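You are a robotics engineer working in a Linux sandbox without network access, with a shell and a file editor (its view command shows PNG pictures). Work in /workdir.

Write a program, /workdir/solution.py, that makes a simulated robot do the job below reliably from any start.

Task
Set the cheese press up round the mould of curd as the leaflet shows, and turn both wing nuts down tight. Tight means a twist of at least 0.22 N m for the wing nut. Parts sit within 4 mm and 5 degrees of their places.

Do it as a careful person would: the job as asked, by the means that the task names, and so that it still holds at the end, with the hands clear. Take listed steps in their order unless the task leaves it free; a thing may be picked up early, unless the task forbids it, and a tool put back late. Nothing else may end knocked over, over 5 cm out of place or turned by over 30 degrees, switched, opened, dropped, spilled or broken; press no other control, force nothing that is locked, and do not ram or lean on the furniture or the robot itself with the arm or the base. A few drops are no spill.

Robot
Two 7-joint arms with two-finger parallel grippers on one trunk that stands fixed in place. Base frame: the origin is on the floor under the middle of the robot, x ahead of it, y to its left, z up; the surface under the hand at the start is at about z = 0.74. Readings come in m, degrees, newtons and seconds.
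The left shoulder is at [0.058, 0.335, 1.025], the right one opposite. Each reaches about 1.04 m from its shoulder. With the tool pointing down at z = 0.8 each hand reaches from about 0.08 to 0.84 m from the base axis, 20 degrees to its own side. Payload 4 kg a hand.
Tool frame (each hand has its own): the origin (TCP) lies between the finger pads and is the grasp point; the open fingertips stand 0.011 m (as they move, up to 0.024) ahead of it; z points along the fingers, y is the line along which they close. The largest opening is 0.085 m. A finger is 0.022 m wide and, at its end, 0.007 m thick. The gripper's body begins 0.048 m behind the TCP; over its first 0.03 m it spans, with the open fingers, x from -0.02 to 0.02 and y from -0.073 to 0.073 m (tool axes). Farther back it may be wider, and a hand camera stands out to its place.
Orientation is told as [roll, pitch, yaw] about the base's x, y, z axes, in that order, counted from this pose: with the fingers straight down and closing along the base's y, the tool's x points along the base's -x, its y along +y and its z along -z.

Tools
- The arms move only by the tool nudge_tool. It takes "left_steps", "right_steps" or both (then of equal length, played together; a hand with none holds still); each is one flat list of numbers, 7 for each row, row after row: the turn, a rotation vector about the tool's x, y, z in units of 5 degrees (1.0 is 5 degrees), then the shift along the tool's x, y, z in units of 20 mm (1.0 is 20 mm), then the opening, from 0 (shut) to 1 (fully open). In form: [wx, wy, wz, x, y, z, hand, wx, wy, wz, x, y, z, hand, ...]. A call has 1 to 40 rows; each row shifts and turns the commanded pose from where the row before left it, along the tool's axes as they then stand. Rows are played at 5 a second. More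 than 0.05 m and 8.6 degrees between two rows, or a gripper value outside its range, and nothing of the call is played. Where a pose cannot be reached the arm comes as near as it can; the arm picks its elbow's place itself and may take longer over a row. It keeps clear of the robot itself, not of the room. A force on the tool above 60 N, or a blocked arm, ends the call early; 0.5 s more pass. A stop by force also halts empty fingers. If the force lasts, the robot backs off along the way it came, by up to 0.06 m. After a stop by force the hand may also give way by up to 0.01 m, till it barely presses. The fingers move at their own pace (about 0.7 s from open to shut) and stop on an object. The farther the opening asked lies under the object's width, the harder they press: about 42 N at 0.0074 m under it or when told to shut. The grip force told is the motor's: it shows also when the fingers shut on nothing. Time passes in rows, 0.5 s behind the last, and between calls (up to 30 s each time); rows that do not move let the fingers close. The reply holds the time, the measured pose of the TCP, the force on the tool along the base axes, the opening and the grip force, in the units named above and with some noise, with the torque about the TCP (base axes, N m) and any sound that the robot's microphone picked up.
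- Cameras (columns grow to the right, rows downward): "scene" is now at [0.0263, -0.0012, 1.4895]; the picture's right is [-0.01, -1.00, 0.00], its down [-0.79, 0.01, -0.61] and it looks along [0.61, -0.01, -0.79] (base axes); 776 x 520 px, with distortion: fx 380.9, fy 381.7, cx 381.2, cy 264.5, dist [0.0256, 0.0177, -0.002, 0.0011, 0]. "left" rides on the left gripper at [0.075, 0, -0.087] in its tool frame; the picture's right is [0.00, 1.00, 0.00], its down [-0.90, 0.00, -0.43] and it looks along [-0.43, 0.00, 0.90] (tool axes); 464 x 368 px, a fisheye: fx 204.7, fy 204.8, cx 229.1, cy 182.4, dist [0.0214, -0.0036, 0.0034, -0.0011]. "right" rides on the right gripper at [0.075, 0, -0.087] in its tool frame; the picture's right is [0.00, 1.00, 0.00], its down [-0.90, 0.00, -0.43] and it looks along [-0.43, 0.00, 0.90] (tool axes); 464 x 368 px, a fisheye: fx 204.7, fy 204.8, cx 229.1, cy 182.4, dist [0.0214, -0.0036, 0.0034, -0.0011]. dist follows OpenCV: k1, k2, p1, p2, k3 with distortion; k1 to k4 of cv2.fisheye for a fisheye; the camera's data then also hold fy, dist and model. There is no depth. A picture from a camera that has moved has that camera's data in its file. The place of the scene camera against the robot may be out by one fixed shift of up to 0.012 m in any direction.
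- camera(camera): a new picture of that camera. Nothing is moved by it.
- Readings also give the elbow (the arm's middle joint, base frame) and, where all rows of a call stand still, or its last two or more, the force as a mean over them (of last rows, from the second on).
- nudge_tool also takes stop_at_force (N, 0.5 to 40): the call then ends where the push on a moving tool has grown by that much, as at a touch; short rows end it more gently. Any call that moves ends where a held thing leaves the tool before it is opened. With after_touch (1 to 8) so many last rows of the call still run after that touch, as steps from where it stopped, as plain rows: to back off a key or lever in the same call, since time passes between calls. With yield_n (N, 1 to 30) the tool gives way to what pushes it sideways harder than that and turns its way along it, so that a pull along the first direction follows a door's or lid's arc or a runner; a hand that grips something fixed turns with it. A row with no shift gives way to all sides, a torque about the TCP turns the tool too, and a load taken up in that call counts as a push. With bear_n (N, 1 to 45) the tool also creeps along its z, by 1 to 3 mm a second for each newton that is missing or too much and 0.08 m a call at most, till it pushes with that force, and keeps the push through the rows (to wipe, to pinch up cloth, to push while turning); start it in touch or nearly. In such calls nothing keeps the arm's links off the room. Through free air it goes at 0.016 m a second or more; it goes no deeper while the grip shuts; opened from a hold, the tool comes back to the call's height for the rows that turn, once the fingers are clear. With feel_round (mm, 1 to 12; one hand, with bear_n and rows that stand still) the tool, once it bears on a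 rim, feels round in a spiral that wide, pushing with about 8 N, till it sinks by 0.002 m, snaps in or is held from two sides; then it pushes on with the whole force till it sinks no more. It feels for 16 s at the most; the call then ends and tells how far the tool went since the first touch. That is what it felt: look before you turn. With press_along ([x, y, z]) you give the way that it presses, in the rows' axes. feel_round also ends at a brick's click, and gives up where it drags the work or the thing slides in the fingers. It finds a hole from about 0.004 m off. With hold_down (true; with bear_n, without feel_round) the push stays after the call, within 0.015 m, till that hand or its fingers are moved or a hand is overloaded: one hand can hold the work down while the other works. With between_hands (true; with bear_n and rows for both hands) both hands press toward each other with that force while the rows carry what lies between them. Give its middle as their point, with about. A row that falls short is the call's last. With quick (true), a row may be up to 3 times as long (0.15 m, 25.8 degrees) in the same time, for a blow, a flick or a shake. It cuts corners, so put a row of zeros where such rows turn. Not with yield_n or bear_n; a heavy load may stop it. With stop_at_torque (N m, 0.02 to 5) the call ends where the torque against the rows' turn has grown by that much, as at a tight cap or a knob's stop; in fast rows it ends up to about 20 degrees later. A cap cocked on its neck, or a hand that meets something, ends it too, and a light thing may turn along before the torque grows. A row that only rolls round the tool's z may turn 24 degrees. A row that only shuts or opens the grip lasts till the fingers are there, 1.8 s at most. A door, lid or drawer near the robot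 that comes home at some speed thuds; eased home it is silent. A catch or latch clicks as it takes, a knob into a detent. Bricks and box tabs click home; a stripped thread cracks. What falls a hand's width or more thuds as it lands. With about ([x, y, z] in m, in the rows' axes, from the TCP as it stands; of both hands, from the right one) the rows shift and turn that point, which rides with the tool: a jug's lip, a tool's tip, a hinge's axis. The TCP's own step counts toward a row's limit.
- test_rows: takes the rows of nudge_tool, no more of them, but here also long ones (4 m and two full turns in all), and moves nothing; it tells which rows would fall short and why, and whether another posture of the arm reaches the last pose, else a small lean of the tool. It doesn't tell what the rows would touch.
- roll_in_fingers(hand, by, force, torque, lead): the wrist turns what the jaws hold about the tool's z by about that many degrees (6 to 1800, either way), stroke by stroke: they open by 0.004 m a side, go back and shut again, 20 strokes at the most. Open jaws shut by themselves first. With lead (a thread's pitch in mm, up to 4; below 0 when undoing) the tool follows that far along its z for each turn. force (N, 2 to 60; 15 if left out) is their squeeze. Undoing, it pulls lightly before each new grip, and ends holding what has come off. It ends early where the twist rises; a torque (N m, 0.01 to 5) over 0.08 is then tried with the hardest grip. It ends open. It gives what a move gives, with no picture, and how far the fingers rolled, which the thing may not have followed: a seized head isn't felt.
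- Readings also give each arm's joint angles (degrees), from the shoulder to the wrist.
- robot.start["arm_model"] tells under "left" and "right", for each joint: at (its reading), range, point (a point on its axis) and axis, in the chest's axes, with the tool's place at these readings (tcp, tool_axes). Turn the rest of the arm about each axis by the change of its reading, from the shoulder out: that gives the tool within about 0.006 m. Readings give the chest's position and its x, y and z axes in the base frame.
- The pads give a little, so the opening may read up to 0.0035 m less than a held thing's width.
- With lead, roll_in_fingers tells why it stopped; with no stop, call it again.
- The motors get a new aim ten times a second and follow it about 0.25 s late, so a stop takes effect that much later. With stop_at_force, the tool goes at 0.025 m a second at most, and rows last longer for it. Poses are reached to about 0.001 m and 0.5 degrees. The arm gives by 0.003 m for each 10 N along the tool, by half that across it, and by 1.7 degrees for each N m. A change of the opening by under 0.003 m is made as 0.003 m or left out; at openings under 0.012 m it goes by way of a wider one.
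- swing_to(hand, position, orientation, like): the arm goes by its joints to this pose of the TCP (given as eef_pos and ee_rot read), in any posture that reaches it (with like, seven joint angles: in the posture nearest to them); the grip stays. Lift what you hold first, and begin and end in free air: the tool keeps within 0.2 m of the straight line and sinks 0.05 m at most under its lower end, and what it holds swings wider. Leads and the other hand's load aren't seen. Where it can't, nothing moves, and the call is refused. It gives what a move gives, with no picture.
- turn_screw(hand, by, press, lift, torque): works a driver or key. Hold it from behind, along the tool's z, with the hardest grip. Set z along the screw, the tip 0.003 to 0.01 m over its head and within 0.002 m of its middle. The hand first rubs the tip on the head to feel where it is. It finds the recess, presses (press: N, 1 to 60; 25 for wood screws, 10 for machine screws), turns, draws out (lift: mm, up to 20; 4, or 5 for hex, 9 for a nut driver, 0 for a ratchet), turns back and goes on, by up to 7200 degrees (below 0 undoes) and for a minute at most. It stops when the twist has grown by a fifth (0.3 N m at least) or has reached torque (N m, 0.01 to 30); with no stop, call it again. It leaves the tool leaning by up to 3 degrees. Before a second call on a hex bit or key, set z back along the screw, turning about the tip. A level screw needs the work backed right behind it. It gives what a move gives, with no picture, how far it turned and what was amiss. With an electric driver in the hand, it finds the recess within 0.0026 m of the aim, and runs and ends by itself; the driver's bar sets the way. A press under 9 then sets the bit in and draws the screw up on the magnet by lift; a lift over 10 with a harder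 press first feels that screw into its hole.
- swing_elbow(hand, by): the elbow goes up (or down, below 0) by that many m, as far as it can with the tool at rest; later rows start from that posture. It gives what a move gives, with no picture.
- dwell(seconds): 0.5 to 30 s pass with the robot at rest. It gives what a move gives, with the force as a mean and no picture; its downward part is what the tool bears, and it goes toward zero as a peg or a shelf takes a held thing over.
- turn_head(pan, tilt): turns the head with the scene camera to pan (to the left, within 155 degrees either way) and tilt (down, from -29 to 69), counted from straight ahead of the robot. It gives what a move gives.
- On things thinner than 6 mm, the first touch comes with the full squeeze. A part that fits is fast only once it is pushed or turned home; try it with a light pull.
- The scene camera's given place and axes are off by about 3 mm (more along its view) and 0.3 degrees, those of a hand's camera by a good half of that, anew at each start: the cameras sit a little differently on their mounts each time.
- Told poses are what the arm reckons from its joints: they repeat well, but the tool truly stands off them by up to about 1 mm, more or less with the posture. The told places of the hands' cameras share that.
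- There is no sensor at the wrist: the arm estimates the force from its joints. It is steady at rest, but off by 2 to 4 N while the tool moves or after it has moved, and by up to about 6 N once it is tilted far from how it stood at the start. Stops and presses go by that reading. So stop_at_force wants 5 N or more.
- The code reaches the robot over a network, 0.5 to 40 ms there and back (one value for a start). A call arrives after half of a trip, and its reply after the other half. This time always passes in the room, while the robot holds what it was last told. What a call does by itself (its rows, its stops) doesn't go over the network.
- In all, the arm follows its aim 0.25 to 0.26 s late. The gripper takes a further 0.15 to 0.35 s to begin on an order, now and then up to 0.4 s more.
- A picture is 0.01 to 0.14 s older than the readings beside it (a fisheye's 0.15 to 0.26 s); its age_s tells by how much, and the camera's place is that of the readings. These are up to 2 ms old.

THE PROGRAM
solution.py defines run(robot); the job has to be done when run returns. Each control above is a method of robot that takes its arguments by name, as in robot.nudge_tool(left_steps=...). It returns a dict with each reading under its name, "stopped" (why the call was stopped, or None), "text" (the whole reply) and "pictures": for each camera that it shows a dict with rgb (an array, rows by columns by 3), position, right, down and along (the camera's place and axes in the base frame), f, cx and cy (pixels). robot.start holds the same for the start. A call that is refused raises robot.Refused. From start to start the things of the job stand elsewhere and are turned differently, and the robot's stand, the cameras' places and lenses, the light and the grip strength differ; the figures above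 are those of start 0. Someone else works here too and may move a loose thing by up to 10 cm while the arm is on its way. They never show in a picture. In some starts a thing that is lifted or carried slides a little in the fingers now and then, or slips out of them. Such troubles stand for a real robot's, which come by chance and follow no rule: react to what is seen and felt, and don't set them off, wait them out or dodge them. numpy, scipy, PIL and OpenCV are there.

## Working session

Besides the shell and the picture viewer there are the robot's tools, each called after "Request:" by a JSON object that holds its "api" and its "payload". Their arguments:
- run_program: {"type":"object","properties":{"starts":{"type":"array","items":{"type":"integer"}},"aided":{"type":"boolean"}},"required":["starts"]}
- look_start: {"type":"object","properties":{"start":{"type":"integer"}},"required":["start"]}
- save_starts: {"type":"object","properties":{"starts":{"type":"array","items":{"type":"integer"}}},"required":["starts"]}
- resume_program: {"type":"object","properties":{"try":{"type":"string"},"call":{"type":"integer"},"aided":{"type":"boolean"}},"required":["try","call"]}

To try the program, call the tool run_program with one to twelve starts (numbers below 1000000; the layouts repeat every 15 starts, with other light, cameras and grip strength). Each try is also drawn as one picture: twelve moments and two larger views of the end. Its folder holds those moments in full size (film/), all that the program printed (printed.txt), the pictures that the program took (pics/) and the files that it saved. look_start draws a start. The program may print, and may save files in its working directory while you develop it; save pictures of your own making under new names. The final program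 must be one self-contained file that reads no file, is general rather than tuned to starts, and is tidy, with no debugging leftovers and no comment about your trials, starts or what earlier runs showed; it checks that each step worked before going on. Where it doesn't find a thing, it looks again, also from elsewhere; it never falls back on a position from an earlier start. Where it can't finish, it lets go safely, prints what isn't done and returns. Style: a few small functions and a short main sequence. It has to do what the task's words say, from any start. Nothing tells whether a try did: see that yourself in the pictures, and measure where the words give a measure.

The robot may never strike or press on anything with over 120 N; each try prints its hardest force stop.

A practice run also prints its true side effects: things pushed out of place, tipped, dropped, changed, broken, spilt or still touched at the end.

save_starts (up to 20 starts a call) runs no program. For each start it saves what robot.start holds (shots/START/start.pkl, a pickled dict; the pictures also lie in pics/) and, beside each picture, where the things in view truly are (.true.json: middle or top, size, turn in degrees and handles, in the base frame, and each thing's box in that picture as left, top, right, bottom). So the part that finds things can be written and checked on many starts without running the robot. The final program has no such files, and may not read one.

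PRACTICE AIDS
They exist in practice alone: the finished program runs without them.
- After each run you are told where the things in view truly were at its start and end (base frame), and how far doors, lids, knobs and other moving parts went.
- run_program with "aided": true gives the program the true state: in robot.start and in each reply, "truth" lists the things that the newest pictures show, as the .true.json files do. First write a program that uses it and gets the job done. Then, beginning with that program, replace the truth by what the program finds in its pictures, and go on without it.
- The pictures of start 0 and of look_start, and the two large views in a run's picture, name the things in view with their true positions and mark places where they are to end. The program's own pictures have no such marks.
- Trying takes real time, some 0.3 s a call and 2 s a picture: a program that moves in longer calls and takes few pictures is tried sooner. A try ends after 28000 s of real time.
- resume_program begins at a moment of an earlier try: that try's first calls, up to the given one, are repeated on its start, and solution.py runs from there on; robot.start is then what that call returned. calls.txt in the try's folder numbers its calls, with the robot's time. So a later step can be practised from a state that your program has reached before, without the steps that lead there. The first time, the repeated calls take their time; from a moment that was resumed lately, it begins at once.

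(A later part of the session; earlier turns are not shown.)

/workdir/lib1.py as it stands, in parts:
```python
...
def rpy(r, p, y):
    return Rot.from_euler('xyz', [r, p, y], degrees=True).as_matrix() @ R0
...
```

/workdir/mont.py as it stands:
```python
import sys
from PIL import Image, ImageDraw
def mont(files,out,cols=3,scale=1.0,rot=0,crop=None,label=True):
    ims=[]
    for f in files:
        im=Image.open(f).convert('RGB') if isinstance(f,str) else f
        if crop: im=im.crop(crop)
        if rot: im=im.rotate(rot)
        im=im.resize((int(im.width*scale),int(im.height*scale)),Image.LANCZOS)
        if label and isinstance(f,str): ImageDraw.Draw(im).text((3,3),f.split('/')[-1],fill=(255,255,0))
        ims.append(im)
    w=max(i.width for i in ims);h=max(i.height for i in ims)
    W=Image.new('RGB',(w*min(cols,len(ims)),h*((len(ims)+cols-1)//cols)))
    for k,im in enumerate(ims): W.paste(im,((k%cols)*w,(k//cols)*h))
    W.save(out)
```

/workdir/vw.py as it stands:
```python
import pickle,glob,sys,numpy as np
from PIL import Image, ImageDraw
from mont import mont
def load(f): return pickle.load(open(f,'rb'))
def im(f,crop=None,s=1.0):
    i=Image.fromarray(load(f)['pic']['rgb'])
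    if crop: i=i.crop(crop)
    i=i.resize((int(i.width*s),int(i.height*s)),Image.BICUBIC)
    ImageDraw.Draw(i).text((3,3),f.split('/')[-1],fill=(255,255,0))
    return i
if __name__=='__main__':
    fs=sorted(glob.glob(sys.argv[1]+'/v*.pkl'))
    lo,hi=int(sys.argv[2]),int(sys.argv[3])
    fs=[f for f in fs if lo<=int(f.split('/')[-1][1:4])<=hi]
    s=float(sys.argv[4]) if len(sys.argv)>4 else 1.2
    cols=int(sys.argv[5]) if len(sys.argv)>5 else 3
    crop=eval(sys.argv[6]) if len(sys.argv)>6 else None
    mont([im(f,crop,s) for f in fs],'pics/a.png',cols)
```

View /workdir/pics/a.png

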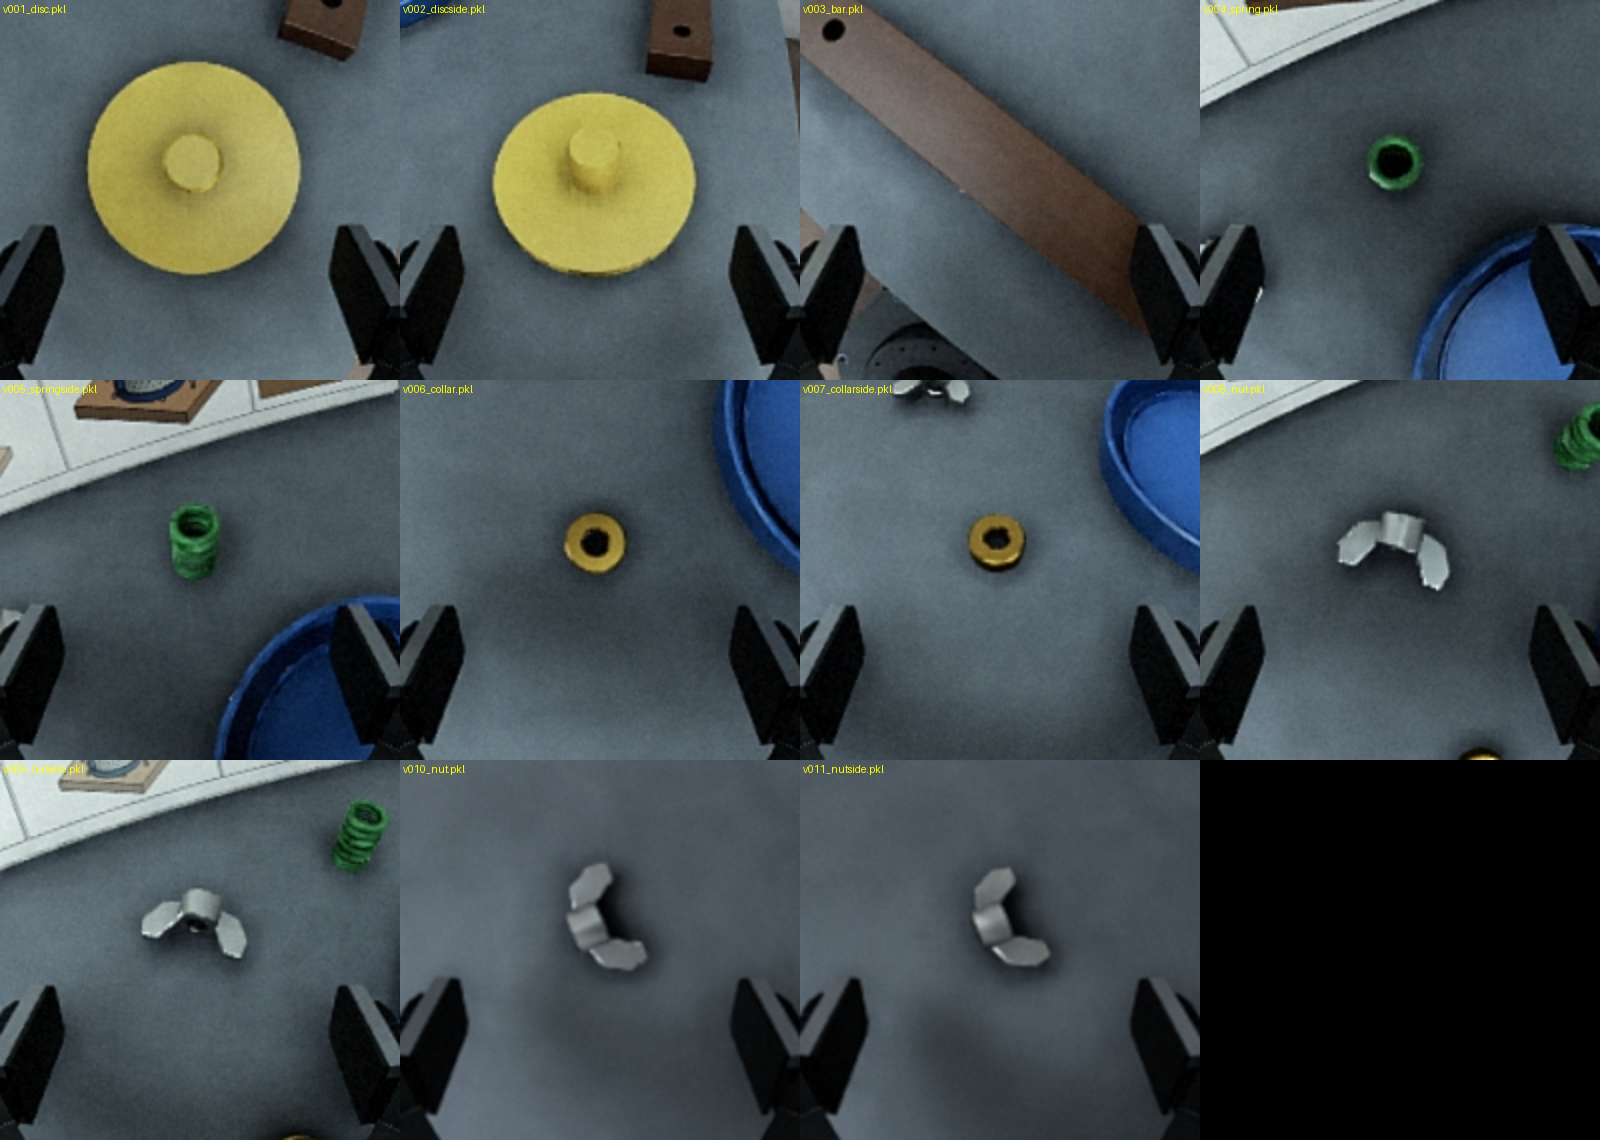

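```bash
cd /workdir; cat >> lib1.py <<'EOF'
def rot(ax,d): return Rot.from_euler(ax,d,degrees=True).as_matrix()
L1,L2,L3=0.4208,0.3144,0.3095
OFF=None
def fk(sg,j):
    S=np.array([0.058,0.335*sg,1.025])
    A=Rot.from_euler('ZYZ',[-sg*j[0],j[1],sg*j[2]],degrees=True).as_matrix()
    E=S+L1*A[:,2]; B=A@rot('y',j[3]); W=E+L2*B[:,2]
    C=B@Rot.from_euler('ZYZ',[sg*j[4],j[5],sg*j[6]],degrees=True).as_matrix()
    return E,W,W+L3*C[:,2],C
EOF
python3 -c "
from lib1 import *
for s in range(15):
    st=pickle.load(open(f'shots/{s}/start.pkl','rb'))
    for side,sg in (('left',1),('right',-1)):
        j=st[side+'_joint angles']; E,W,P,C=fk(sg,j)
        print(s,side,j,np.round((P-st[side+'_eef_pos'])*1000),np.round(Rot.from_matrix(C.T@rpy(*st[side+'_ee_rot'])).as_rotvec(degrees=True)),st[side+'_elbow'])
"
cat > cam.py <<'EOF'
import numpy as np, cv2
class Cam:
    def __init__(s,p):
        s.rgb=p['rgb']; s.o=np.array(p['position'],float)
        M=np.array([p['right'],p['down'],p['along']],float); u,_,v=np.linalg.svd(M); s.M=u@v
        s.f=np.array([p['f'],p['fy']]); s.c=np.array([p['cx'],p['cy']]); s.k=np.array(p['dist']); s.fish=p['model']=='fisheye'
    def proj(s,P):
        q=(np.asarray(P,float)-s.o)@s.M.T
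        if s.fish:
            r=np.hypot(q[...,0],q[...,1])+1e-12; th=np.arctan2(r,q[...,2]); t2=th*th
            d=th*(1+t2*(s.k[0]+t2*(s.k[1]+t2*(s.k[2]+t2*s.k[3]))))
            return q[...,:2]*(d/r)[...,None]*s.f+s.c
        x=q[...,0]/q[...,2]; y=q[...,1]/q[...,2]; r2=x*x+y*y; k1,k2,p1,p2,k3=s.k
        g=1+r2*(k1+r2*(k2+r2*k3))
        return np.stack([x*g+2*p1*x*y+p2*(r2+2*x*x),y*g+p1*(r2+2*y*y)+2*p2*x*y],-1)*s.f+s.c
    def ray(s,uv):
        uv=np.asarray(uv,float); K=np.array([[s.f[0],0,s.c[0]],[0,s.f[1],s.c[1]],[0,0,1]])
        n=(cv2.fisheye.undistortPoints if s.fish else cv2.undistortPoints)(uv.reshape(-1,1,2),K,s.k).reshape(uv.shape)
        d=np.concatenate([n,np.ones(n.shape[:-1]+(1,))],-1)@s.M
        return d/np.linalg.norm(d,axis=-1,keepdims=True)
    def hit(s,uv,z):
        d=s.ray(uv); return s.o+d*((z-s.o[2])/d[...,2])[...,None]
    def ortho(s,c,z,half,res):
        g=np.arange(-half,half,res)+res/2
        P=np.stack(np.broadcast_arrays(c[0]-g[:,None],c[1]-g[None,:],z),-1)
        uv=s.proj(P).astype(np.float32)
        return cv2.remap(s.rgb,uv[...,0],uv[...,1],cv2.INTER_CUBIC)
EOF
python3 -c "
from cam import *; import pickle
from mont import *
for s in [0,6,9,12,13]:
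    st=pickle.load(open(f'shots/{s}/start.pkl','rb')); C=Cam(st['pictures']['scene'])
    Image.fromarray(C.ortho([0.7,0],0.74,0.9,0.003)).save(f'pics/o{s}.png')
mont([f'pics/o{s}.png' for s in [0,6,9,12,13]],'pics/a.png',3,0.9)
"
```

```text
0 left [-19.8, 31.5, -59.8, 78.6, 26.9, 84.7, 141.5] [ 9.  3. -6.] [  -0.    0. -180.] [0.2587, 0.4112, 1.3871]
0 right [-19.6, 31.5, -57.3, 82.8, 26.6, 80.1, 141.7] [ 8. -4. -6.] [  0.  -0. 180.] [0.26, -0.4101, 1.3859]
1 left [136.3, -48.8, 82.2, 95.3, 48.3, 92.4, 124.5] [ -3.  18. -10.] [   0.    0. -180.] [0.2928, 0.5381, 1.307]
1 right [7.2, 20.1, -31.3, 79.1, 10.3, 83.6, 142.0] [ 4. -3. -2.] [   0.   -0. -180.] [0.2012, -0.3191, 1.421]
2 left [-32.1, 43.0, -73.7, 82.1, 41.1, 84.9, 139.5] [10.  3. -8.] [   0.   -0. -180.] [0.2939, 0.4891, 1.3369]
2 right [-2.2, 19.6, -39.9, 85.4, 12.6, 79.5, 141.7] [ 6. -3. -2.] [   0.   -0. -180.] [0.1972, -0.342, 1.4219]
3 left [-3.0, 12.2, -29.6, 90.0, 6.1, 79.4, 152.8] [ 4.  5. -1.] [   0.    0. -180.] [0.145, 0.3409, 1.4372]
3 right [-34.2, 34.6, -78.6, 81.6, 33.9, 90.4, 138.2] [12. -3. -7.] [   0.   -0. -180.] [0.2471, -0.4699, 1.3749]
4 left [4.4, 13.8, -25.0, 83.4, 5.8, 84.2, 150.6] [ 3.  4. -1.] [  0.   0. 180.] [0.1579, 0.329, 1.434]
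4 right [-21.7, 19.3, -60.3, 86.5, 16.8, 83.8, 141.0] [10. -4. -3.] [ -0.   0. 180.] [0.1811, -0.3881, 1.4241]
5 left [-0.4, 17.6, -34.7, 86.1, 10.1, 79.5, 145.0] [ 5.  4. -2.] [  -0.   -0. -180.] [0.1841, 0.337, 1.4272]
5 right [-31.4, 21.5, -72.2, 88.7, 20.6, 84.8, 138.4] [12. -5. -5.] [   0.    0. -180.] [0.1819, -0.4158, 1.4191]
6 left [-8.7, 21.0, -28.3, 87.4, 9.9, 74.2, 159.2] [ 4.  5. -2.] [ -0.  -0. 180.] [0.206, 0.3588, 1.419]
6 right [-7.8, 17.8, -44.5, 82.6, 12.4, 84.6, 143.4] [ 7. -4. -2.] [ -0.   0. 180.] [0.182, -0.354, 1.4269]
7 left [2.1, 21.3, -37.2, 84.6, 13.0, 78.4, 140.0] [ 5.  4. -2.] [ -0.   0. 180.] [0.2101, 0.3311, 1.4181]
7 right [41.4, 32.7, 79.6, 96.2, -32.9, 79.2, -136.8] [-16.  -5.   7.] [ -0.   0. 180.] [0.241, -0.184, 1.3751]
8 left [-8.5, 32.4, -46.3, 80.2, 23.4, 77.2, 141.6] [ 6.  4. -5.] [ -0.  -0. 180.] [0.2779, 0.37, 1.383]
8 right [-34.8, 39.3, -64.9, 81.9, 35.6, 80.9, 149.6] [ 9. -5. -7.] [   0.    0. -180.] [0.27, -0.487, 1.3539]
9 left [35.8, 25.1, 61.3, 86.6, -22.1, 81.3, -153.4] [-13.   7.   5.] [ -0.   0. 180.] [0.2139, 0.2299, 1.4029]
9 right [21.0, 23.9, -17.9, 80.0, 7.3, 77.3, 140.8] [ 2. -4. -1.] [ -0.  -0. 180.] [0.2199, -0.2752, 1.41]
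10 left [-5.1, 15.8, -37.5, 86.7, 9.6, 80.8, 147.1] [ 6.  4. -2.] [  -0.    0. -180.] [0.1699, 0.3472, 1.4309]
10 right [-27.6, 30.2, -64.0, 83.8, 27.2, 82.6, 143.3] [10. -4. -5.] [  -0.   -0. -180.] [0.239, -0.434, 1.3909]
11 left [-6.7, 22.7, -30.6, 81.7, 11.6, 78.7, 155.7] [ 5.  5. -2.] [   0.    0. -180.] [0.218, 0.355, 1.4139]
11 right [11.0, 19.7, -26.3, 77.7, 8.6, 84.6, 143.3] [ 3. -4. -2.] [  -0.   -0. -180.] [0.198, -0.309, 1.422]
12 left [-8.3, 19.5, -25.2, 89.9, 8.6, 72.5, 161.9] [ 3.  5. -1.] [ -0.   0. 180.] [0.1961, 0.3561, 1.4222]
12 right [-5.1, 18.8, -42.6, 83.5, 12.7, 82.6, 142.4] [ 7. -4. -3.] [ -0.   0. 180.] [0.1901, -0.3491, 1.425]
13 left [-14.1, 31.3, -51.7, 80.3, 24.4, 80.1, 142.2] [ 8.  4. -5.] [  -0.   -0. -180.] [0.266, 0.3899, 1.387]
13 right [-31.1, 31.9, -68.6, 86.2, 29.8, 82.2, 141.4] [10. -4. -6.] [  0.  -0. 180.] [0.2409, -0.4509, 1.385]
14 left [-9.3, 12.2, -37.1, 87.3, 7.3, 83.1, 151.9] [ 5.  5. -2.] [  -0.    0. -180.] [0.1431, 0.3499, 1.437]
14 right [-1.3, 19.8, -40.6, 80.2, 12.8, 84.6, 141.2] [ 6. -3. -2.] [   0.   -0. -180.] [0.198, -0.34, 1.4219]
```

View /workdir/pics/a.png

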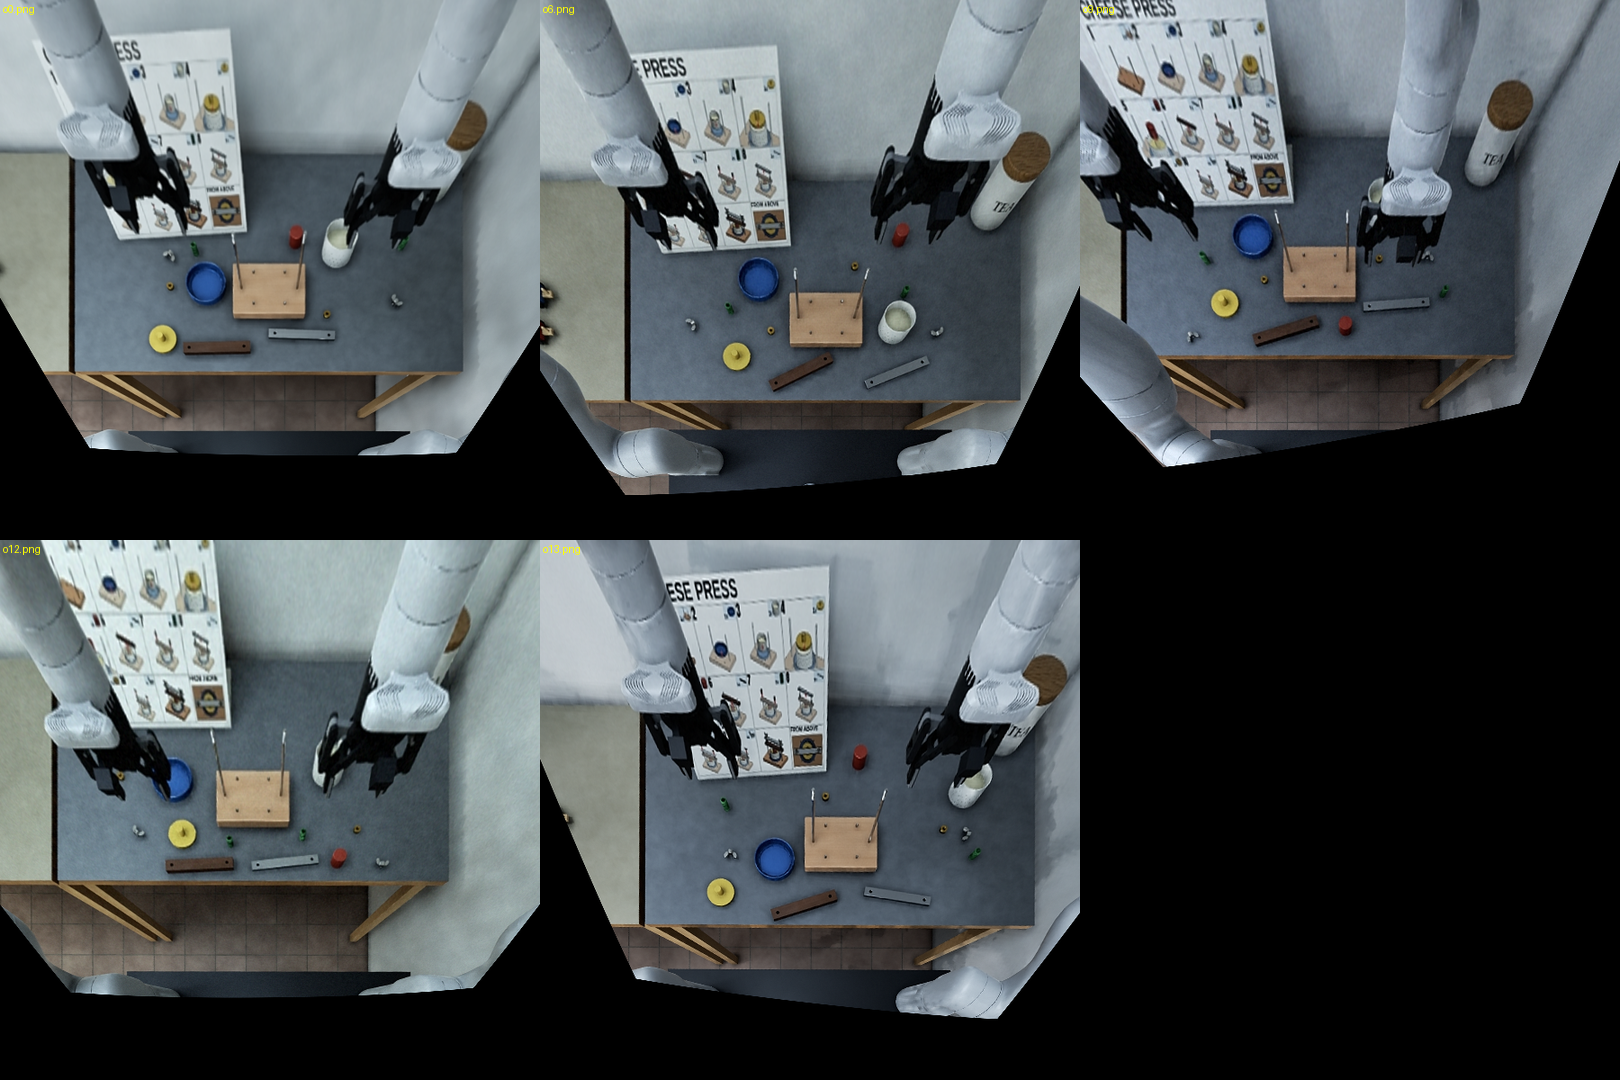

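```bash
cd /workdir; cat > lib2.py <<'EOF'
import numpy as np, pickle, time, json
from scipy.spatial.transform import Rotation as Rot
np.set_printoptions(precision=4, suppress=True, linewidth=160)
R0 = np.diag([-1.0, 1.0, -1.0])
UP = np.array([0,0,1.0])
CAM=np.array([0.075,0,-0.087])
L1,L2,L3=0.4208,0.3144,0.3095
def rpy(r, p, y): return Rot.from_euler('xyz', [r, p, y], degrees=True).as_matrix() @ R0
def att(a, t): return rpy(0, t, a+180)
def rot(ax,d): return Rot.from_euler(ax,d,degrees=True).as_matrix()
def hd(a): return np.array([np.cos(np.radians(a)),np.sin(np.radians(a)),0])
def unit(v): return v/np.linalg.norm(v)
def tip(w): return 0.011-0.044+np.sqrt(0.0575**2-(w/2-0.0055)**2)
def zyz(M):
    return np.degrees([np.arctan2(M[1,2],M[0,2]),np.arccos(np.clip(M[2,2],-1,1)),np.arctan2(M[2,1],-M[2,0])])
def ik(sg,p,R,swivel):
    S=np.array([0.058,0.335*sg,1.025]); W=p-L3*R[:,2]; d=np.linalg.norm(W-S)
    if not 0.25<d<0.7345: return None
    u=(W-S)/d; up=unit(UP-u*u[2]); side=np.cross(up,u)
    k=(d*d+L1*L1-L2*L2)/(2*d); s=np.radians(swivel)
    E=S+k*u+np.sqrt(L1*L1-k*k)*(np.cos(s)*up+np.sin(s)*side*sg)
    z1=(E-S)/L1; z2=(W-E)/L2; y=unit(np.cross(z1,z2))
    A=np.column_stack([np.cross(y,z1),y,z1]); B=np.column_stack([np.cross(y,z2),y,z2])
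    a=zyz(A); b=zyz(B.T@R@np.diag([-1,-1,1]))
    return np.array([-sg*a[0],a[1],sg*a[2],np.degrees(np.arccos(z1@z2)),sg*b[0],b[1],sg*b[2]]),E,W
def posture(sg,p,R):
    best=None
    for sw in range(-50,51,10):
        r=ik(sg,p,R,sw)
        if r is None: return 1e3,None
        j,E,W=r
        over=lambda v: max(0,v)
        c=(sw/30)**2+(over(35-j[5])/10)**2+(over(j[5]-100)/6)**2+(over(abs(j[6])-140)/12)**2+(over(abs(j[4])-100)/15)**2+(over(15-j[1])/8)**2+(over(j[3]-125)/6)**2+(over(35-j[3])/8)**2+(over(E[1]*sg-0.42)/0.03)**2+(over(abs(j[0])-80)/20)**2
        if best is None or c<best[0]: best=(c,j)
    return best
class Arm:
    def __init__(s, robot, side):
        s.robot, s.side = robot, side
        s.sg = 1 if side=='left' else -1
        s.read(robot.start); s.hand = min(1.0, s.width/0.085); s.cp,s.cR=s.p,s.R
    def read(s, r):
        s.r = r
        s.p = np.array(r[s.side+'_eef_pos']); s.R = rpy(*r[s.side+'_ee_rot'])
        s.width = r[s.side+'_grip_width']; s.force=np.array(r[s.side+'_force']); s.moment=np.array(r[s.side+'_moment'])
        s.j=np.array(r[s.side+'_joint angles'])
        if r['stopped']: s.cp,s.cR=s.p,s.R; print('   stopped', r['stopped'])
        return r
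    def rows(s, way, step=0.04, turn=8.0):
        p, R, out = s.cp, s.cR, []
        for q, Q in way:
            q = np.array(q, float); Q = R if Q is None else Q
            w = Rot.from_matrix(R.T @ Q).as_rotvec()
            n = max(1, int(np.ceil(max(np.linalg.norm(q-p)/step, np.degrees(np.linalg.norm(w))/turn))))
            d = (q-p)/n
            for i in range(n):
                out.append(list(np.degrees(w)/n/5) + list(R.T @ d/0.02) + [s.hand])
                R = R @ Rot.from_rotvec(w/n).as_matrix()
            p = q
        s.cp,s.cR=p,R
        return out
    def play(s, rows, **kw):
        for i in range(0, len(rows), 40):
            r = s.robot.nudge_tool(**{s.side+'_steps': [float(v) for row in rows[i:i+40] for v in row]}, **kw)
            s.read(r)
            if r['stopped']: break
        return r
    def go(s, p, R=None, step=0.04, turn=8.0, **kw):
        return s.play(s.rows([(p,R)],step,turn), **kw)
    def by(s,d,**kw): return s.go(s.cp+np.array(d),**kw)
    def swing(s,p,R):
        p=np.array(p,float); c,j=posture(s.sg,p,R); t0=s.r['time_s']; j0=s.j
        e=Rot.from_matrix(R@R0).as_euler('xyz',degrees=True)
        try:
            s.cp,s.cR=p,R
            r=s.read(s.robot.swing_to(hand=s.side,position=p.tolist(),orientation=e.tolist(),like=j.tolist()))
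            print('swing',s.side,'cost',round(c,1),'like',np.round(j),'got',s.j,'dj',round(abs(s.j-j0).max()),'dt',round(r['time_s']-t0,1),'err',np.round((s.p-p)*1000,1))
            return r
        except s.robot.Refused as x:
            s.cp,s.cR=s.p,s.R
            print('REFUSED',x,np.round(j),j0)
    def grip(s, w):
        s.hand = w/0.085
        return s.play([[0]*6+[s.hand]])
    def shot(s,tag=''):
        r=s.robot.camera(camera=s.side); keep(tag,s,r); return r
    def say(s,tag=''):
        print(tag,s.side,'t',s.r['time_s'],'p',s.p,'err',np.round((s.p-s.cp)*1000,1),'rerr',np.round(Rot.from_matrix(s.R@s.cR.T).as_rotvec(degrees=True),1),'F',s.force,'M',s.moment,'w',s.width,s.r[s.side+'_grip_force'],'j',s.j)
N=[0]
def keep(tag,arm,r):
    for c,p in r['pictures'].items():
        N[0]+=1
        pickle.dump(dict(pic=p,tag=tag,p=arm.p,R=arm.R,w=arm.width,side=arm.side,cam=c,truth=r.get('truth')),open(f'v{N[0]:03d}_{tag}.pkl','wb'))
def truths(*rs):
    T={}
    for r in rs:
        for t in r.get('truth',[]):
            L=T.setdefault(t['name'],[])
            if not any(np.linalg.norm(np.array(t['centre'])-u['centre'])<0.005 for u in L): L.append(t)
    return T
def best_a(A,c,t):
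    return min(range(-180,180,10),key=lambda a: posture(A.sg,np.array(c),att(a,t))[0]+abs(a+20*A.sg)*0.002)
def view(A,c,h,a,t,tag):
    R=att(a,t); c=np.array(c,float)
    along=R@np.array([-0.43,0,0.903])
    q=c-along*h-R@CAM
    A.swing(q+[0,0,max(0,0.96-q[2])],R); A.go(q); r=A.shot(tag); A.say(tag); A.go(q+[0,0,max(0,0.96-q[2])]); return r
EOF
cat lib2.py > solution.py; cat >> solution.py <<'EOF'
def run(robot):
    L = Arm(robot,'left'); Rr=Arm(robot,'right')
    T=truths(robot.start)
    r=Rr.swing([0.5,-0.35,1.0],att(0,0)); print(r and r['text'])
    L.swing([0.5,0.35,1.0],att(0,0))
    for A,lst in [(Rr,[('cheese mould',0.19),('red pusher block',0.17),('metal top bar',0.16)]),(L,[('wooden pressing bar',0.17)])]:
      for n,h in lst:
        t=T[n][0]; c=np.array(t['centre'])
        if 'block' in n: Rr.swing([0.5,-0.35,1.0],att(0,0)); A=L
        else: A=Rr if c[1]<0 else L
        a=best_a(A,c,25)
        view(A,c,h,a,25,n.split()[-1])
        a=best_a(A,c,55)
        view(A,c,h+0.01,a,55,n.split()[-1]+'side')
      A.swing([0.5,0.35*A.sg,1.0],att(0,0))
    Rr.swing([0.45,-0.2,0.90],att(0,0));Rr.grip(0.02);Rr.go([0.45,-0.2,0.775]); 
    r=Rr.go([0.45,-0.2,0.755],stop_at_force=6,step=0.002); Rr.say('table'); print(r['text'])
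    Rr.by([0,0,0.1])
    Rr.swing([0.47,-0.03,0.9],att(180,0)); Rr.go([0.555,0,0.80]); Rr.go([0.555,0,0.775],stop_at_force=6,step=0.002); Rr.say('board')
    Rr.by([0,0,0.04]); Rr.go([0.507,0,0.82]); Rr.go([0.507,0.0,0.772]); Rr.say()
    r=Rr.go([0.527,0.0,0.772],stop_at_force=15,step=0.002); Rr.say('push'); 
    Rr.go([0.5,0,0.82])
    Rr.swing([0.6,-0.09,1.0],att(0,0)); Rr.grip(0); Rr.go([0.61,-0.09,0.97]); Rr.go([0.61,-0.09,0.95],stop_at_force=6,step=0.002); Rr.say('rod')
    Rr.by([0,0,0.04])
EOF
```

```text
(no output)
```

Request:
{"api": "run_program", "payload": {"starts": [1], "aided": true}}

```text
start 1: the program ran to its end; ended at 164 s after 55 calls; force stops 0; side effects: none; picture: runs/006_start1/film.png
truly, at the start (base frame, m): whey dish middle [0.681, 0.247, 0.75], turned -96.0 degrees; cheese mould middle [0.536, -0.422, 0.77], turned 97.0 degrees; yellow pressing disc middle [0.534, 0.212, 0.755], turned -87.0 degrees; red pusher block middle [0.475, 0.107, 0.758], turned 143.0 degrees; wooden pressing bar middle [0.417, 0.268, 0.749], turned 101.0 degrees; metal top bar middle [0.576, -0.25, 0.745], turned 31.0 degrees; spring middle [0.583, 0.342, 0.756], turned 96.0 degrees; brass collar middle [0.729, 0.368, 0.744], turned 63.0 degrees; spring middle [0.852, -0.248, 0.756], turned 172.0 degrees; brass collar middle [0.713, -0.176, 0.744], turned -139.0 degrees; wing nut middle [0.662, 0.353, 0.748], turned 155.0 degrees; wing nut middle [0.64, -0.435, 0.748], turned -61.0 degrees; cheese press base middle [0.61, 0.0, 0.838], turned -90.0 degrees
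truly, at the end (base frame, m): whey dish middle [0.681, 0.247, 0.75], turned -96.0 degrees; cheese mould middle [0.536, -0.422, 0.77], turned 97.0 degrees; yellow pressing disc middle [0.534, 0.212, 0.755], turned -87.0 degrees; red pusher block middle [0.475, 0.107, 0.758], turned 143.0 degrees; wooden pressing bar middle [0.417, 0.268, 0.749], turned 101.0 degrees; metal top bar middle [0.481, -0.253, 0.745], turned 31.0 degrees; spring middle [0.583, 0.342, 0.756], turned 96.0 degrees; brass collar middle [0.729, 0.368, 0.744], turned 63.0 degrees; spring middle [0.852, -0.248, 0.756], turned 172.0 degrees; brass collar middle [0.713, -0.176, 0.744], turned -139.0 degrees; wing nut middle [0.662, 0.353, 0.748], turned 155.0 degrees; wing nut middle [0.64, -0.435, 0.748], turned -61.0 degrees; cheese press base middle [0.614, 0.0, 0.838], turned -90.0 degrees
 lies on the row's line, as far along as the tool got
table right t 129.9 p [ 0.4503 -0.2001  0.764 ] err [0. 0. 0.] rerr [0. 0. 0.] F [1.5 0.4 0.7] M [-0.34  0.26  0.24] w 0.02 0.1 j [ 17.8  39.1  -0.6 113.1   0.7  27.9 -19. ]
time_s: 129.9
left_eef_pos: [0.4999, 0.35, 0.9998]
left_ee_rot: [-0.2, -0.3, -179.8]
left_force: [-0.1, -1.3, -1.4]
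left_moment: [0.46, -0.12, -0.05]
left_grip_width: 0.0851
left_grip_force: 0.0
left_joint angles: [-2.8, 20.4, -0.2, 90.0, 0.3, 69.8, 2.3]
left_elbow: [0.2072, 0.3419, 1.4191]
right_eef_pos: [0.4503, -0.2001, 0.764]
right_ee_rot: [0.0, -0.1, 179.9]
right_force: [1.5, 0.4, 0.7]
right_moment: [-0.34, 0.26, 0.24]
right_grip_width: 0.02
right_grip_force: 0.1
right_joint angles: [17.8, 39.1, -0.6, 113.1, 0.7, 27.9, -19.0]
right_elbow: [0.314, -0.254, 1.3519]
right joints allow a turn about the tool's z of: [220.0, -260.0]
chest position: [0.0001, -0.0001, 1.0248]
chest axes: [[1.0, 0.0, 0.0], [0.0, 1.0, 0.0], [0.0, 0.0, 1.0]]
head pan, tilt: [-3.3, 52.8]
stopped in row 9 (right hand): the force on the tool changed by as much as was asked; the commanded pose now lies on the row's line, as far along as the tool got
swing right cost 0.1 like [ 37.  35.   0.  85.  -0.  59. 143.] got [ 35.9  34.5  -0.3  86.5   0.2  58.9 143.8] dj 163 dt 8.9 err [0.1 0.2 0.2]
   stopped stopped in row 7 (right hand): the force on the tool changed by as much as was asked; the commanded pose now lies on the row's line, as far along as the tool got
board right t 143.3 p [0.5556 0.0005 0.7938] err [0. 0. 0.] rerr [0. 0. 0.] F [ 0.1 -0.1  1.8] M [-0.26 -0.06  0.  ] w 0.02 0.0 j [ 33.7  52.8   0.2  71.3  -0.2  55.9 146.5]
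 right t 146.0 p [ 0.5061 -0.0003  0.7716] err [-0.9 -0.3 -0.4] rerr [0. 0. 0.] F [0.2 1.6 1.3] M [-0.45 -0.22  0.01] w 0.02 0.1 j [ 36.4  50.2   0.1  82.4   0.   47.4 143.7]
push right t 148.7 p [0.5227 0.0003 0.7713] err [-4.3  0.3 -0.7] rerr [0.  0.2 0. ] F [-4.5  1.8  3.4] M [-0.68  0.11 -0.03] w 0.02 0.4 j [ 35.1  51.8  -0.3  78.7   0.2  49.7 144.5]
swing right cost 0.0 like [ 24.  42.   0.  53.  -0.  85. -24.] got [ 24.2  41.3   1.   54.4  -0.7  84.2 -23.2] dj 166 dt 9.1 err [0.  0.3 0.3]
   stopped stopped in row 10 (right hand): the force on the tool changed by as much as was asked; the commanded pose now lies on the row's line, as far along as the tool got
rod right t 163.1 p [ 0.61   -0.0897  0.9596] err [0. 0. 0.] rerr [0. 0. 0.] F [0.4 1.  0.7] M [-0.45  0.   -0.16] w 0.0 23.0 j [ 23.8  43.7   0.9  57.2  -0.8  79.  -22.8]
```

```bash
cd /workdir; D=$(ls -d runs/* | tail -1); echo $D; grep -E "^(swing|REF|table|board|push|rod|   stop|mould|block|bar)" $D/printed.txt | cut -c1-250; python3 vw.py $D 1 16 1.5 4 "(92,60,372,300)"
```

```text
runs/006_start1
swing right cost 0.0 like [-2. 21.  0. 90. -0. 70.  2.] got [-2.  20.2  1.  90.3 -0.3 69.5  3.1] dj 139 dt 7.7 err [-0.4  0.   0.3]
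swing left cost 0.0 like [-2. 21.  0. 90. -0. 70.  2.] got [-2.  20.3  1.2 90.1 -0.6 69.7  3.4] dj 138 dt 14.6 err [0.  0.  0.1]
swing right cost 0.0 like [-28.  20.   0. 105. -31.  50.  87.] got [-30.   20.4  -1.  104.3 -30.6  50.4  87.8] dj 85 dt 11.9 err [ 0.  -0.   0.5]
mould right t 20.9 p [ 0.5126 -0.441   0.8492] err [-0.7  0.1 -0.3] rerr [-0.1 -0.1  0.2] F [-1.1  1.6  1.1] M [-0.69 -0.19 -0.12] w 0.0851 0.0 j [-34.   31.6  -6.7 112.7 -38.9  32.3 101.3]
swing right cost 0.1 like [  25.   55.   12.   60.   33.  100. -130.] got [  26.6   54.1   15.4   62.1   31.1   98.6 -128.5] dj 216 dt 11.6 err [-0.1 -0.3 -0.5]
mouldside right t 35.1 p [ 0.5606 -0.356   0.8323] err [ 0.5 -0.1 -0.4] rerr [-0.2  0.1 -0.2] F [ 0.2 -0.5  0.4] M [-0.06 -0.01  0.01] w 0.0851 0.1 j [  25.8   64.8   13.3   64.5   29.7   89.  -137.1]
swing right cost 0.0 like [-2. 21.  0. 90. -0. 70.  2.] got [-3.8 20.5 -1.5 90.   0.7 69.6  1.9] dj 130 dt 7.3 err [ 0.4 -0.2  0. ]
swing left cost 0.0 like [  48.   25.   -0.   97.   29.   61. -103.] got [  48.5   24.2    0.6   98.2   28.9   60.  -103.2] dj 107 dt 35.2 err [-0.1 -0.  -0.3]
block left t 51.1 p [0.4521 0.0883 0.8172] err [-0.   0.5 -0.3] rerr [ 0.1 -0.   0.1] F [-0.7  0.1  0.1] M [ 0.24 -0.05  0.19] w 0.0851 0.0 j [  51.8   38.     5.6  107.5   35.6   39.2 -116.3]
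swing left cost 0.0 like [  59.   52.   -0.   66.   40.  101. -136.] got [  60.3   50.8    2.1   68.1   39.1   99.2 -135.5] dj 39 dt 2.8 err [-0.2 -0.  -0.2]
blockside left t 56.6 p [0.4542 0.0501 0.8024] err [-0.1 -0.  -0.9] rerr [ 0.2 -0.  -0. ] F [-0.3 -0.2 -0.7] M [ 0.09 -0.22  0.02] w 0.0851 0.1 j [  60.3   65.     2.2   70.2   38.    87.  -145.8]
swing right cost 0.0 like [ -9.  31.  -0.  87. -28.  65. 101.] got [ -9.2  30.9   0.   86.7 -27.7  65.  101.6] dj 100 dt 20.1 err [-0.2  0.2  0.4]
bar right t 65.4 p [ 0.571  -0.2796  0.7943] err [ 0.2 -0.1 -0.2] rerr [ 0.   0.2 -0.1] F [ 1.8  0.8 -0.1] M [-0.52  0.15  0.09] w 0.0851 0.1 j [-11.7  45.5  -3.8  96.1 -33.6  43.3 114.6]
swing right cost 9.0 like [-18.  67. -11.  33. -33. 117. 125.] got [-19.1  67.2 -13.7  33.3 -30.2 115.9 124.7] dj 53 dt 3.3 err [-0.5 -0.2 -0.5]
barside right t 71.7 p [ 0.604  -0.2982  0.7808] err [ 0.2 -0.1 -0.8] rerr [ 0.1  0.1 -0. ] F [-0.9  1.8  0.7] M [-0.53 -0.13  0.12] w 0.0851 0.0 j [-18.6  80.8 -11.   35.7 -27.2 103.9 136. ]
swing right cost 0.0 like [-2. 21.  0. 90. -0. 70.  2.] got [-2.6 20.2  0.3 90.1 -0.1 69.6  2.8] dj 122 dt 6.9 err [ 0.  -0.1  0.8]
swing left cost 0.0 like [ -9.  25.  -0.  97. -20.  76. 137.] got [-12.2  25.   -3.2  96.9 -18.1  75.3 136.3] dj 272 dt 36.4 err [-0.1 -0.1  0.1]
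bar left t 95.8 p [0.4314 0.2943 0.8079] err [-0.5  0.5 -0.6] rerr [-0.3  0.3  0.1] F [-0.2 -1.9  2.2] M [ 0.48 -0.31  0.  ] w 0.0851 0.1 j [-13.   39.9  -3.8 106.2 -21.3  52.7 145.4]
swing left cost 0.2 like [  50.   46.   14.   79.   25.   98. -143.] got [  50.6   45.7   15.5   80.8   24.6   97.1 -141.5] dj 278 dt 14.8 err [ 0.2  0.2 -0.1]
barside left t 113.5 p [0.4273 0.2081 0.7943] err [-0.2 -0.3  0. ] rerr [ 0.1  0.1 -0.1] F [-1.1  1.  -1.3] M [-0.12 -0.24 -0.12] w 0.0851 0.0 j [  49.6   61.8   13.6   83.    21.5   81.2 -150.4]
swing left cost 0.0 like [-2. 21.  0. 90. -0. 70.  2.] got [-2.8 20.4 -0.2 90.   0.2 69.8  2.3] dj 144 dt 7.9 err [-0.1  0.1 -0.1]
swing right cost 0.0 like [ 19.  24.  -0. 105.   0.  51. -19.] got [ 17.6  23.8  -0.9 106.    0.6  50.3 -18.9] dj 22 dt 44.7 err [-0.5  0.2 -0.7]
   stopped stopped in row 9 (right hand): the force on the tool changed by as much as was asked; the commanded pose now lies on the row's line, as far along as the tool got
table right t 129.9 p [ 0.4503 -0.2001  0.764 ] err [0. 0. 0.] rerr [0. 0. 0.] F [1.5 0.4 0.7] M [-0.34  0.26  0.24] w 0.02 0.1 j [ 17.8  39.1  -0.6 113.1   0.7  27.9 -19. ]
swing right cost 0.1 like [ 37.  35.   0.  85.  -0.  59. 143.] got [ 35.9  34.5  -0.3  86.5   0.2  58.9 143.8] dj 163 dt 8.9 err [0.1 0.2 0.2]
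   stopped stopped in row 7 (right hand): the force on the tool changed by as much as was asked; the commanded pose now lies on the row's line, as far along as the tool got
board right t 143.3 p [0.5556 0.0005 0.7938] err [0. 0. 0.] rerr [0. 0. 0.] F [ 0.1 -0.1  1.8] M [-0.26 -0.06  0.  ] w 0.02 0.0 j [ 33.7  52.8   0.2  71.3  -0.2  55.9 146.5]
push right t 148.7 p [0.5227 0.0003 0.7713] err [-4.3  0.3 -0.7] rerr [0.  0.2 0. ] F [-4.5  1.8  3.4] M [-0.68  0.11 -0.03] w 0.02 0.4 j [ 35.1  51.8  -0.3  78.7   0.2  49.7 144.5]
swing right cost 0.0 like [ 24.  42.   0.  53.  -0.  85. -24.] got [ 24.2  41.3   1.   54.4  -0.7  84.2 -23.2] dj 166 dt 9.1 err [0.  0.3 0.3]
   stopped stopped in row 10 (right hand): the force on the tool changed by as much as was asked; the commanded pose now lies on the row's line, as far along as the tool got
rod right t 163.1 p [ 0.61   -0.0897  0.9596] err [0. 0. 0.] rerr [0. 0. 0.] F [0.4 1.  0.7] M [-0.45  0.   -0.16] w 0.0 23.0 j [ 23.8  43.7   0.9  57.2  -0.8  79.  -22.8]
```

View /workdir/pics/a.png

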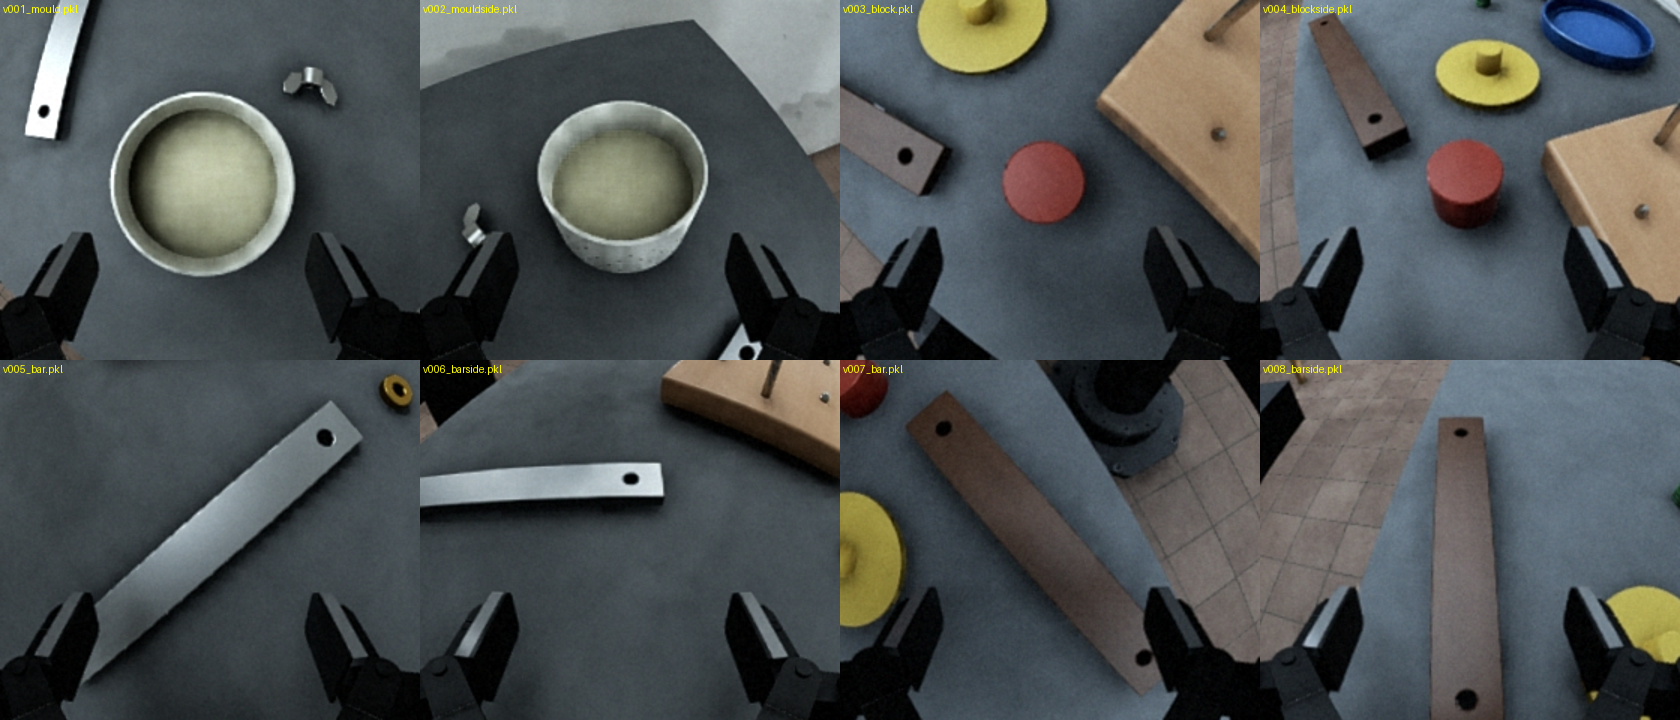

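```bash
cd /workdir; cat > geo.py <<'EOF'
from cam import *; import pickle
from scipy.optimize import least_squares
from scipy.ndimage import map_coordinates
from mont import *
np.set_printoptions(precision=2,suppress=True,linewidth=170)
def L(f): return Cam(pickle.load(open(f,'rb'))['pic'])
def samp(C,P):
    uv=C.proj(P); return np.stack([map_coordinates(C.rgb[...,k].astype(float),[uv[...,1],uv[...,0]],order=1) for k in range(3)],-1)
def circ(C,c,r,z,rng=0.004,free=True):
    th=np.linspace(0,2*np.pi,72,endpoint=False); N=np.stack([np.cos(th),np.sin(th),0*th],-1); x=np.array([c[0],c[1],r])
    for g in (rng,rng/2,0.0012):
        s=np.linspace(-g,g,41)
        P=np.array([x[0],x[1],z])+N[:,None]*(x[2]+s)[None,:,None]
        e=np.linalg.norm(samp(C,P+N[:,None]*0.0004)-samp(C,P-N[:,None]*0.0004),axis=-1)
        Q=P[np.arange(72),e.argmax(1)]
        x=least_squares(lambda x:(np.hypot(Q[:,0]-x[0],Q[:,1]-x[1])-x[2])*1000,x,loss='cauchy',f_scale=0.3,x_scale=0.001).x
    return x*1000
def big(C,c,z,half,res,step=0.005):
    im=Image.fromarray(C.ortho(c,z,half,res)); d=ImageDraw.Draw(im); n=im.width
    for k in range(-int(half/step),int(half/step)+1):
        p=n/2+k*step/res; l=12 if k%2==0 else 6
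        for e in (0,n/2,n): d.line([(p,e-l),(p,e+l)],fill=(255,0,0)); d.line([(e-l,p),(e+l,p)],fill=(255,0,0))
    return im
if __name__=='__main__':
    a='runs/004_start0/';b='runs/005_start0/';c='runs/006_start1/'
    print('dish',circ(L(a+'v009_dish.pkl'),[.64,.205],.0645,.76),circ(L(a+'v008_dish.pkl'),[.64,.205],.0645,.76))
    print('disc',[circ(L(b+f),[.461,.346],.044,z) for f in ('v001_disc.pkl','v002_discside.pkl') for z in (.745,.748)])
    print('knob',[circ(L(b+f),[.461,.346],.010,.771) for f in ('v001_disc.pkl',)])
    print('spring',circ(L(b+'v004_spring.pkl'),[.747,.24],.0093,.772,.002),circ(L(b+'v004_spring.pkl'),[.747,.24],.006,.772,.002))
    print('collar',circ(L(b+'v006_collar.pkl'),[.636,.324],.011,.749,.003),circ(L(b+'v006_collar.pkl'),[.636,.324],.005,.749,.003))
    print('mould',circ(L(c+'v001_mould.pkl'),[.536,-.422],.0485,.80),[circ(L(c+'v001_mould.pkl'),[.536,-.422],.045,z) for z in (.77,.775,.78)])
    print('block',circ(L(c+'v003_block.pkl'),[.475,.107],.021,.776))
    for f in ('v001_base.pkl','v005_board.pkl'):
      print('pins',[circ(L(a+f),[.61+sx*.05,sy*.05],.003,.777,.003) for sx in(-1,1) for sy in (-1,1)])
    print('rod',circ(L(a+'v002_rodL.pkl'),[.61,.09],.004,.936,.003),circ(L(a+'v004_rodR.pkl'),[.61,-.09],.004,.936,.003))
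    for s in (-1,1): print('whole',circ(L(c+'v007_bar.pkl'),[.417+s*.09*np.cos(np.radians(101)),.268+s*.09*np.sin(np.radians(101))],.005,.758,.004))
    print('mhole',circ(L(c+'v005_bar.pkl'),[.576+.09*np.cos(np.radians(31)),-.25+.09*np.sin(np.radians(31))],.005,.75,.004))
    mont([big(L(a+'v009_dish.pkl'),[.64,.205],.745,.07,.00025),big(L(c+'v001_mould.pkl'),[.536,-.422],.80,.07,.00025),big(L(a+'v005_board.pkl'),[.61,0],.77,.14,.0005,.01),big(L(b+'v008_nut.pkl'),[.733,.324],.7485,.028,.0001),big(L(b+'v010_nut.pkl'),[.586,-.413],.7485,.028,.0001),big(L(a+'v010_dishside.pkl'),[.64,.205],.76,.07,.00025)],'pics/a.png',3)
EOF
python3 geo.py
```

```text
dish [639.21 205.05  61.22] [639.77 206.2   60.58]
disc [array([462.99, 346.98,  45.07]), array([462.86, 347.17,  44.27]), array([463.31, 344.7 ,  45.06]), array([462.98, 346.32,  44.2 ])]
knob [array([462.76, 347.37,   9.45])]
spring [746.26 241.99   7.89] [748.21 241.77   6.15]
collar [636.6  324.91  10.43] [636.5  324.94   5.2 ]
mould [ 534.43 -420.55   49.21] [array([ 534.51, -420.6 ,   46.95]), array([ 534.56, -420.62,   45.71]), array([ 534.61, -420.64,   44.47])]
block [475.09 108.88  19.75]
pins [array([561.56, -48.06,   3.85]), array([561.73,  51.36,   3.14]), array([658.37, -47.64,   3.81]), array([658.61,  49.17,   3.92])]
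pins [array([562.48, -46.94,   4.09]), array([560.95,  49.62,   1.92]), array([658.93, -48.79,   1.67]), array([660.29,  49.23,   2.15])]
rod [610.34  88.41   3.66] [609.84 -87.41   3.8 ]
whole [434.39 181.49   4.79]
whole [400.67 351.79   5.03]
mhole [ 651.02 -204.51    5.15]
```

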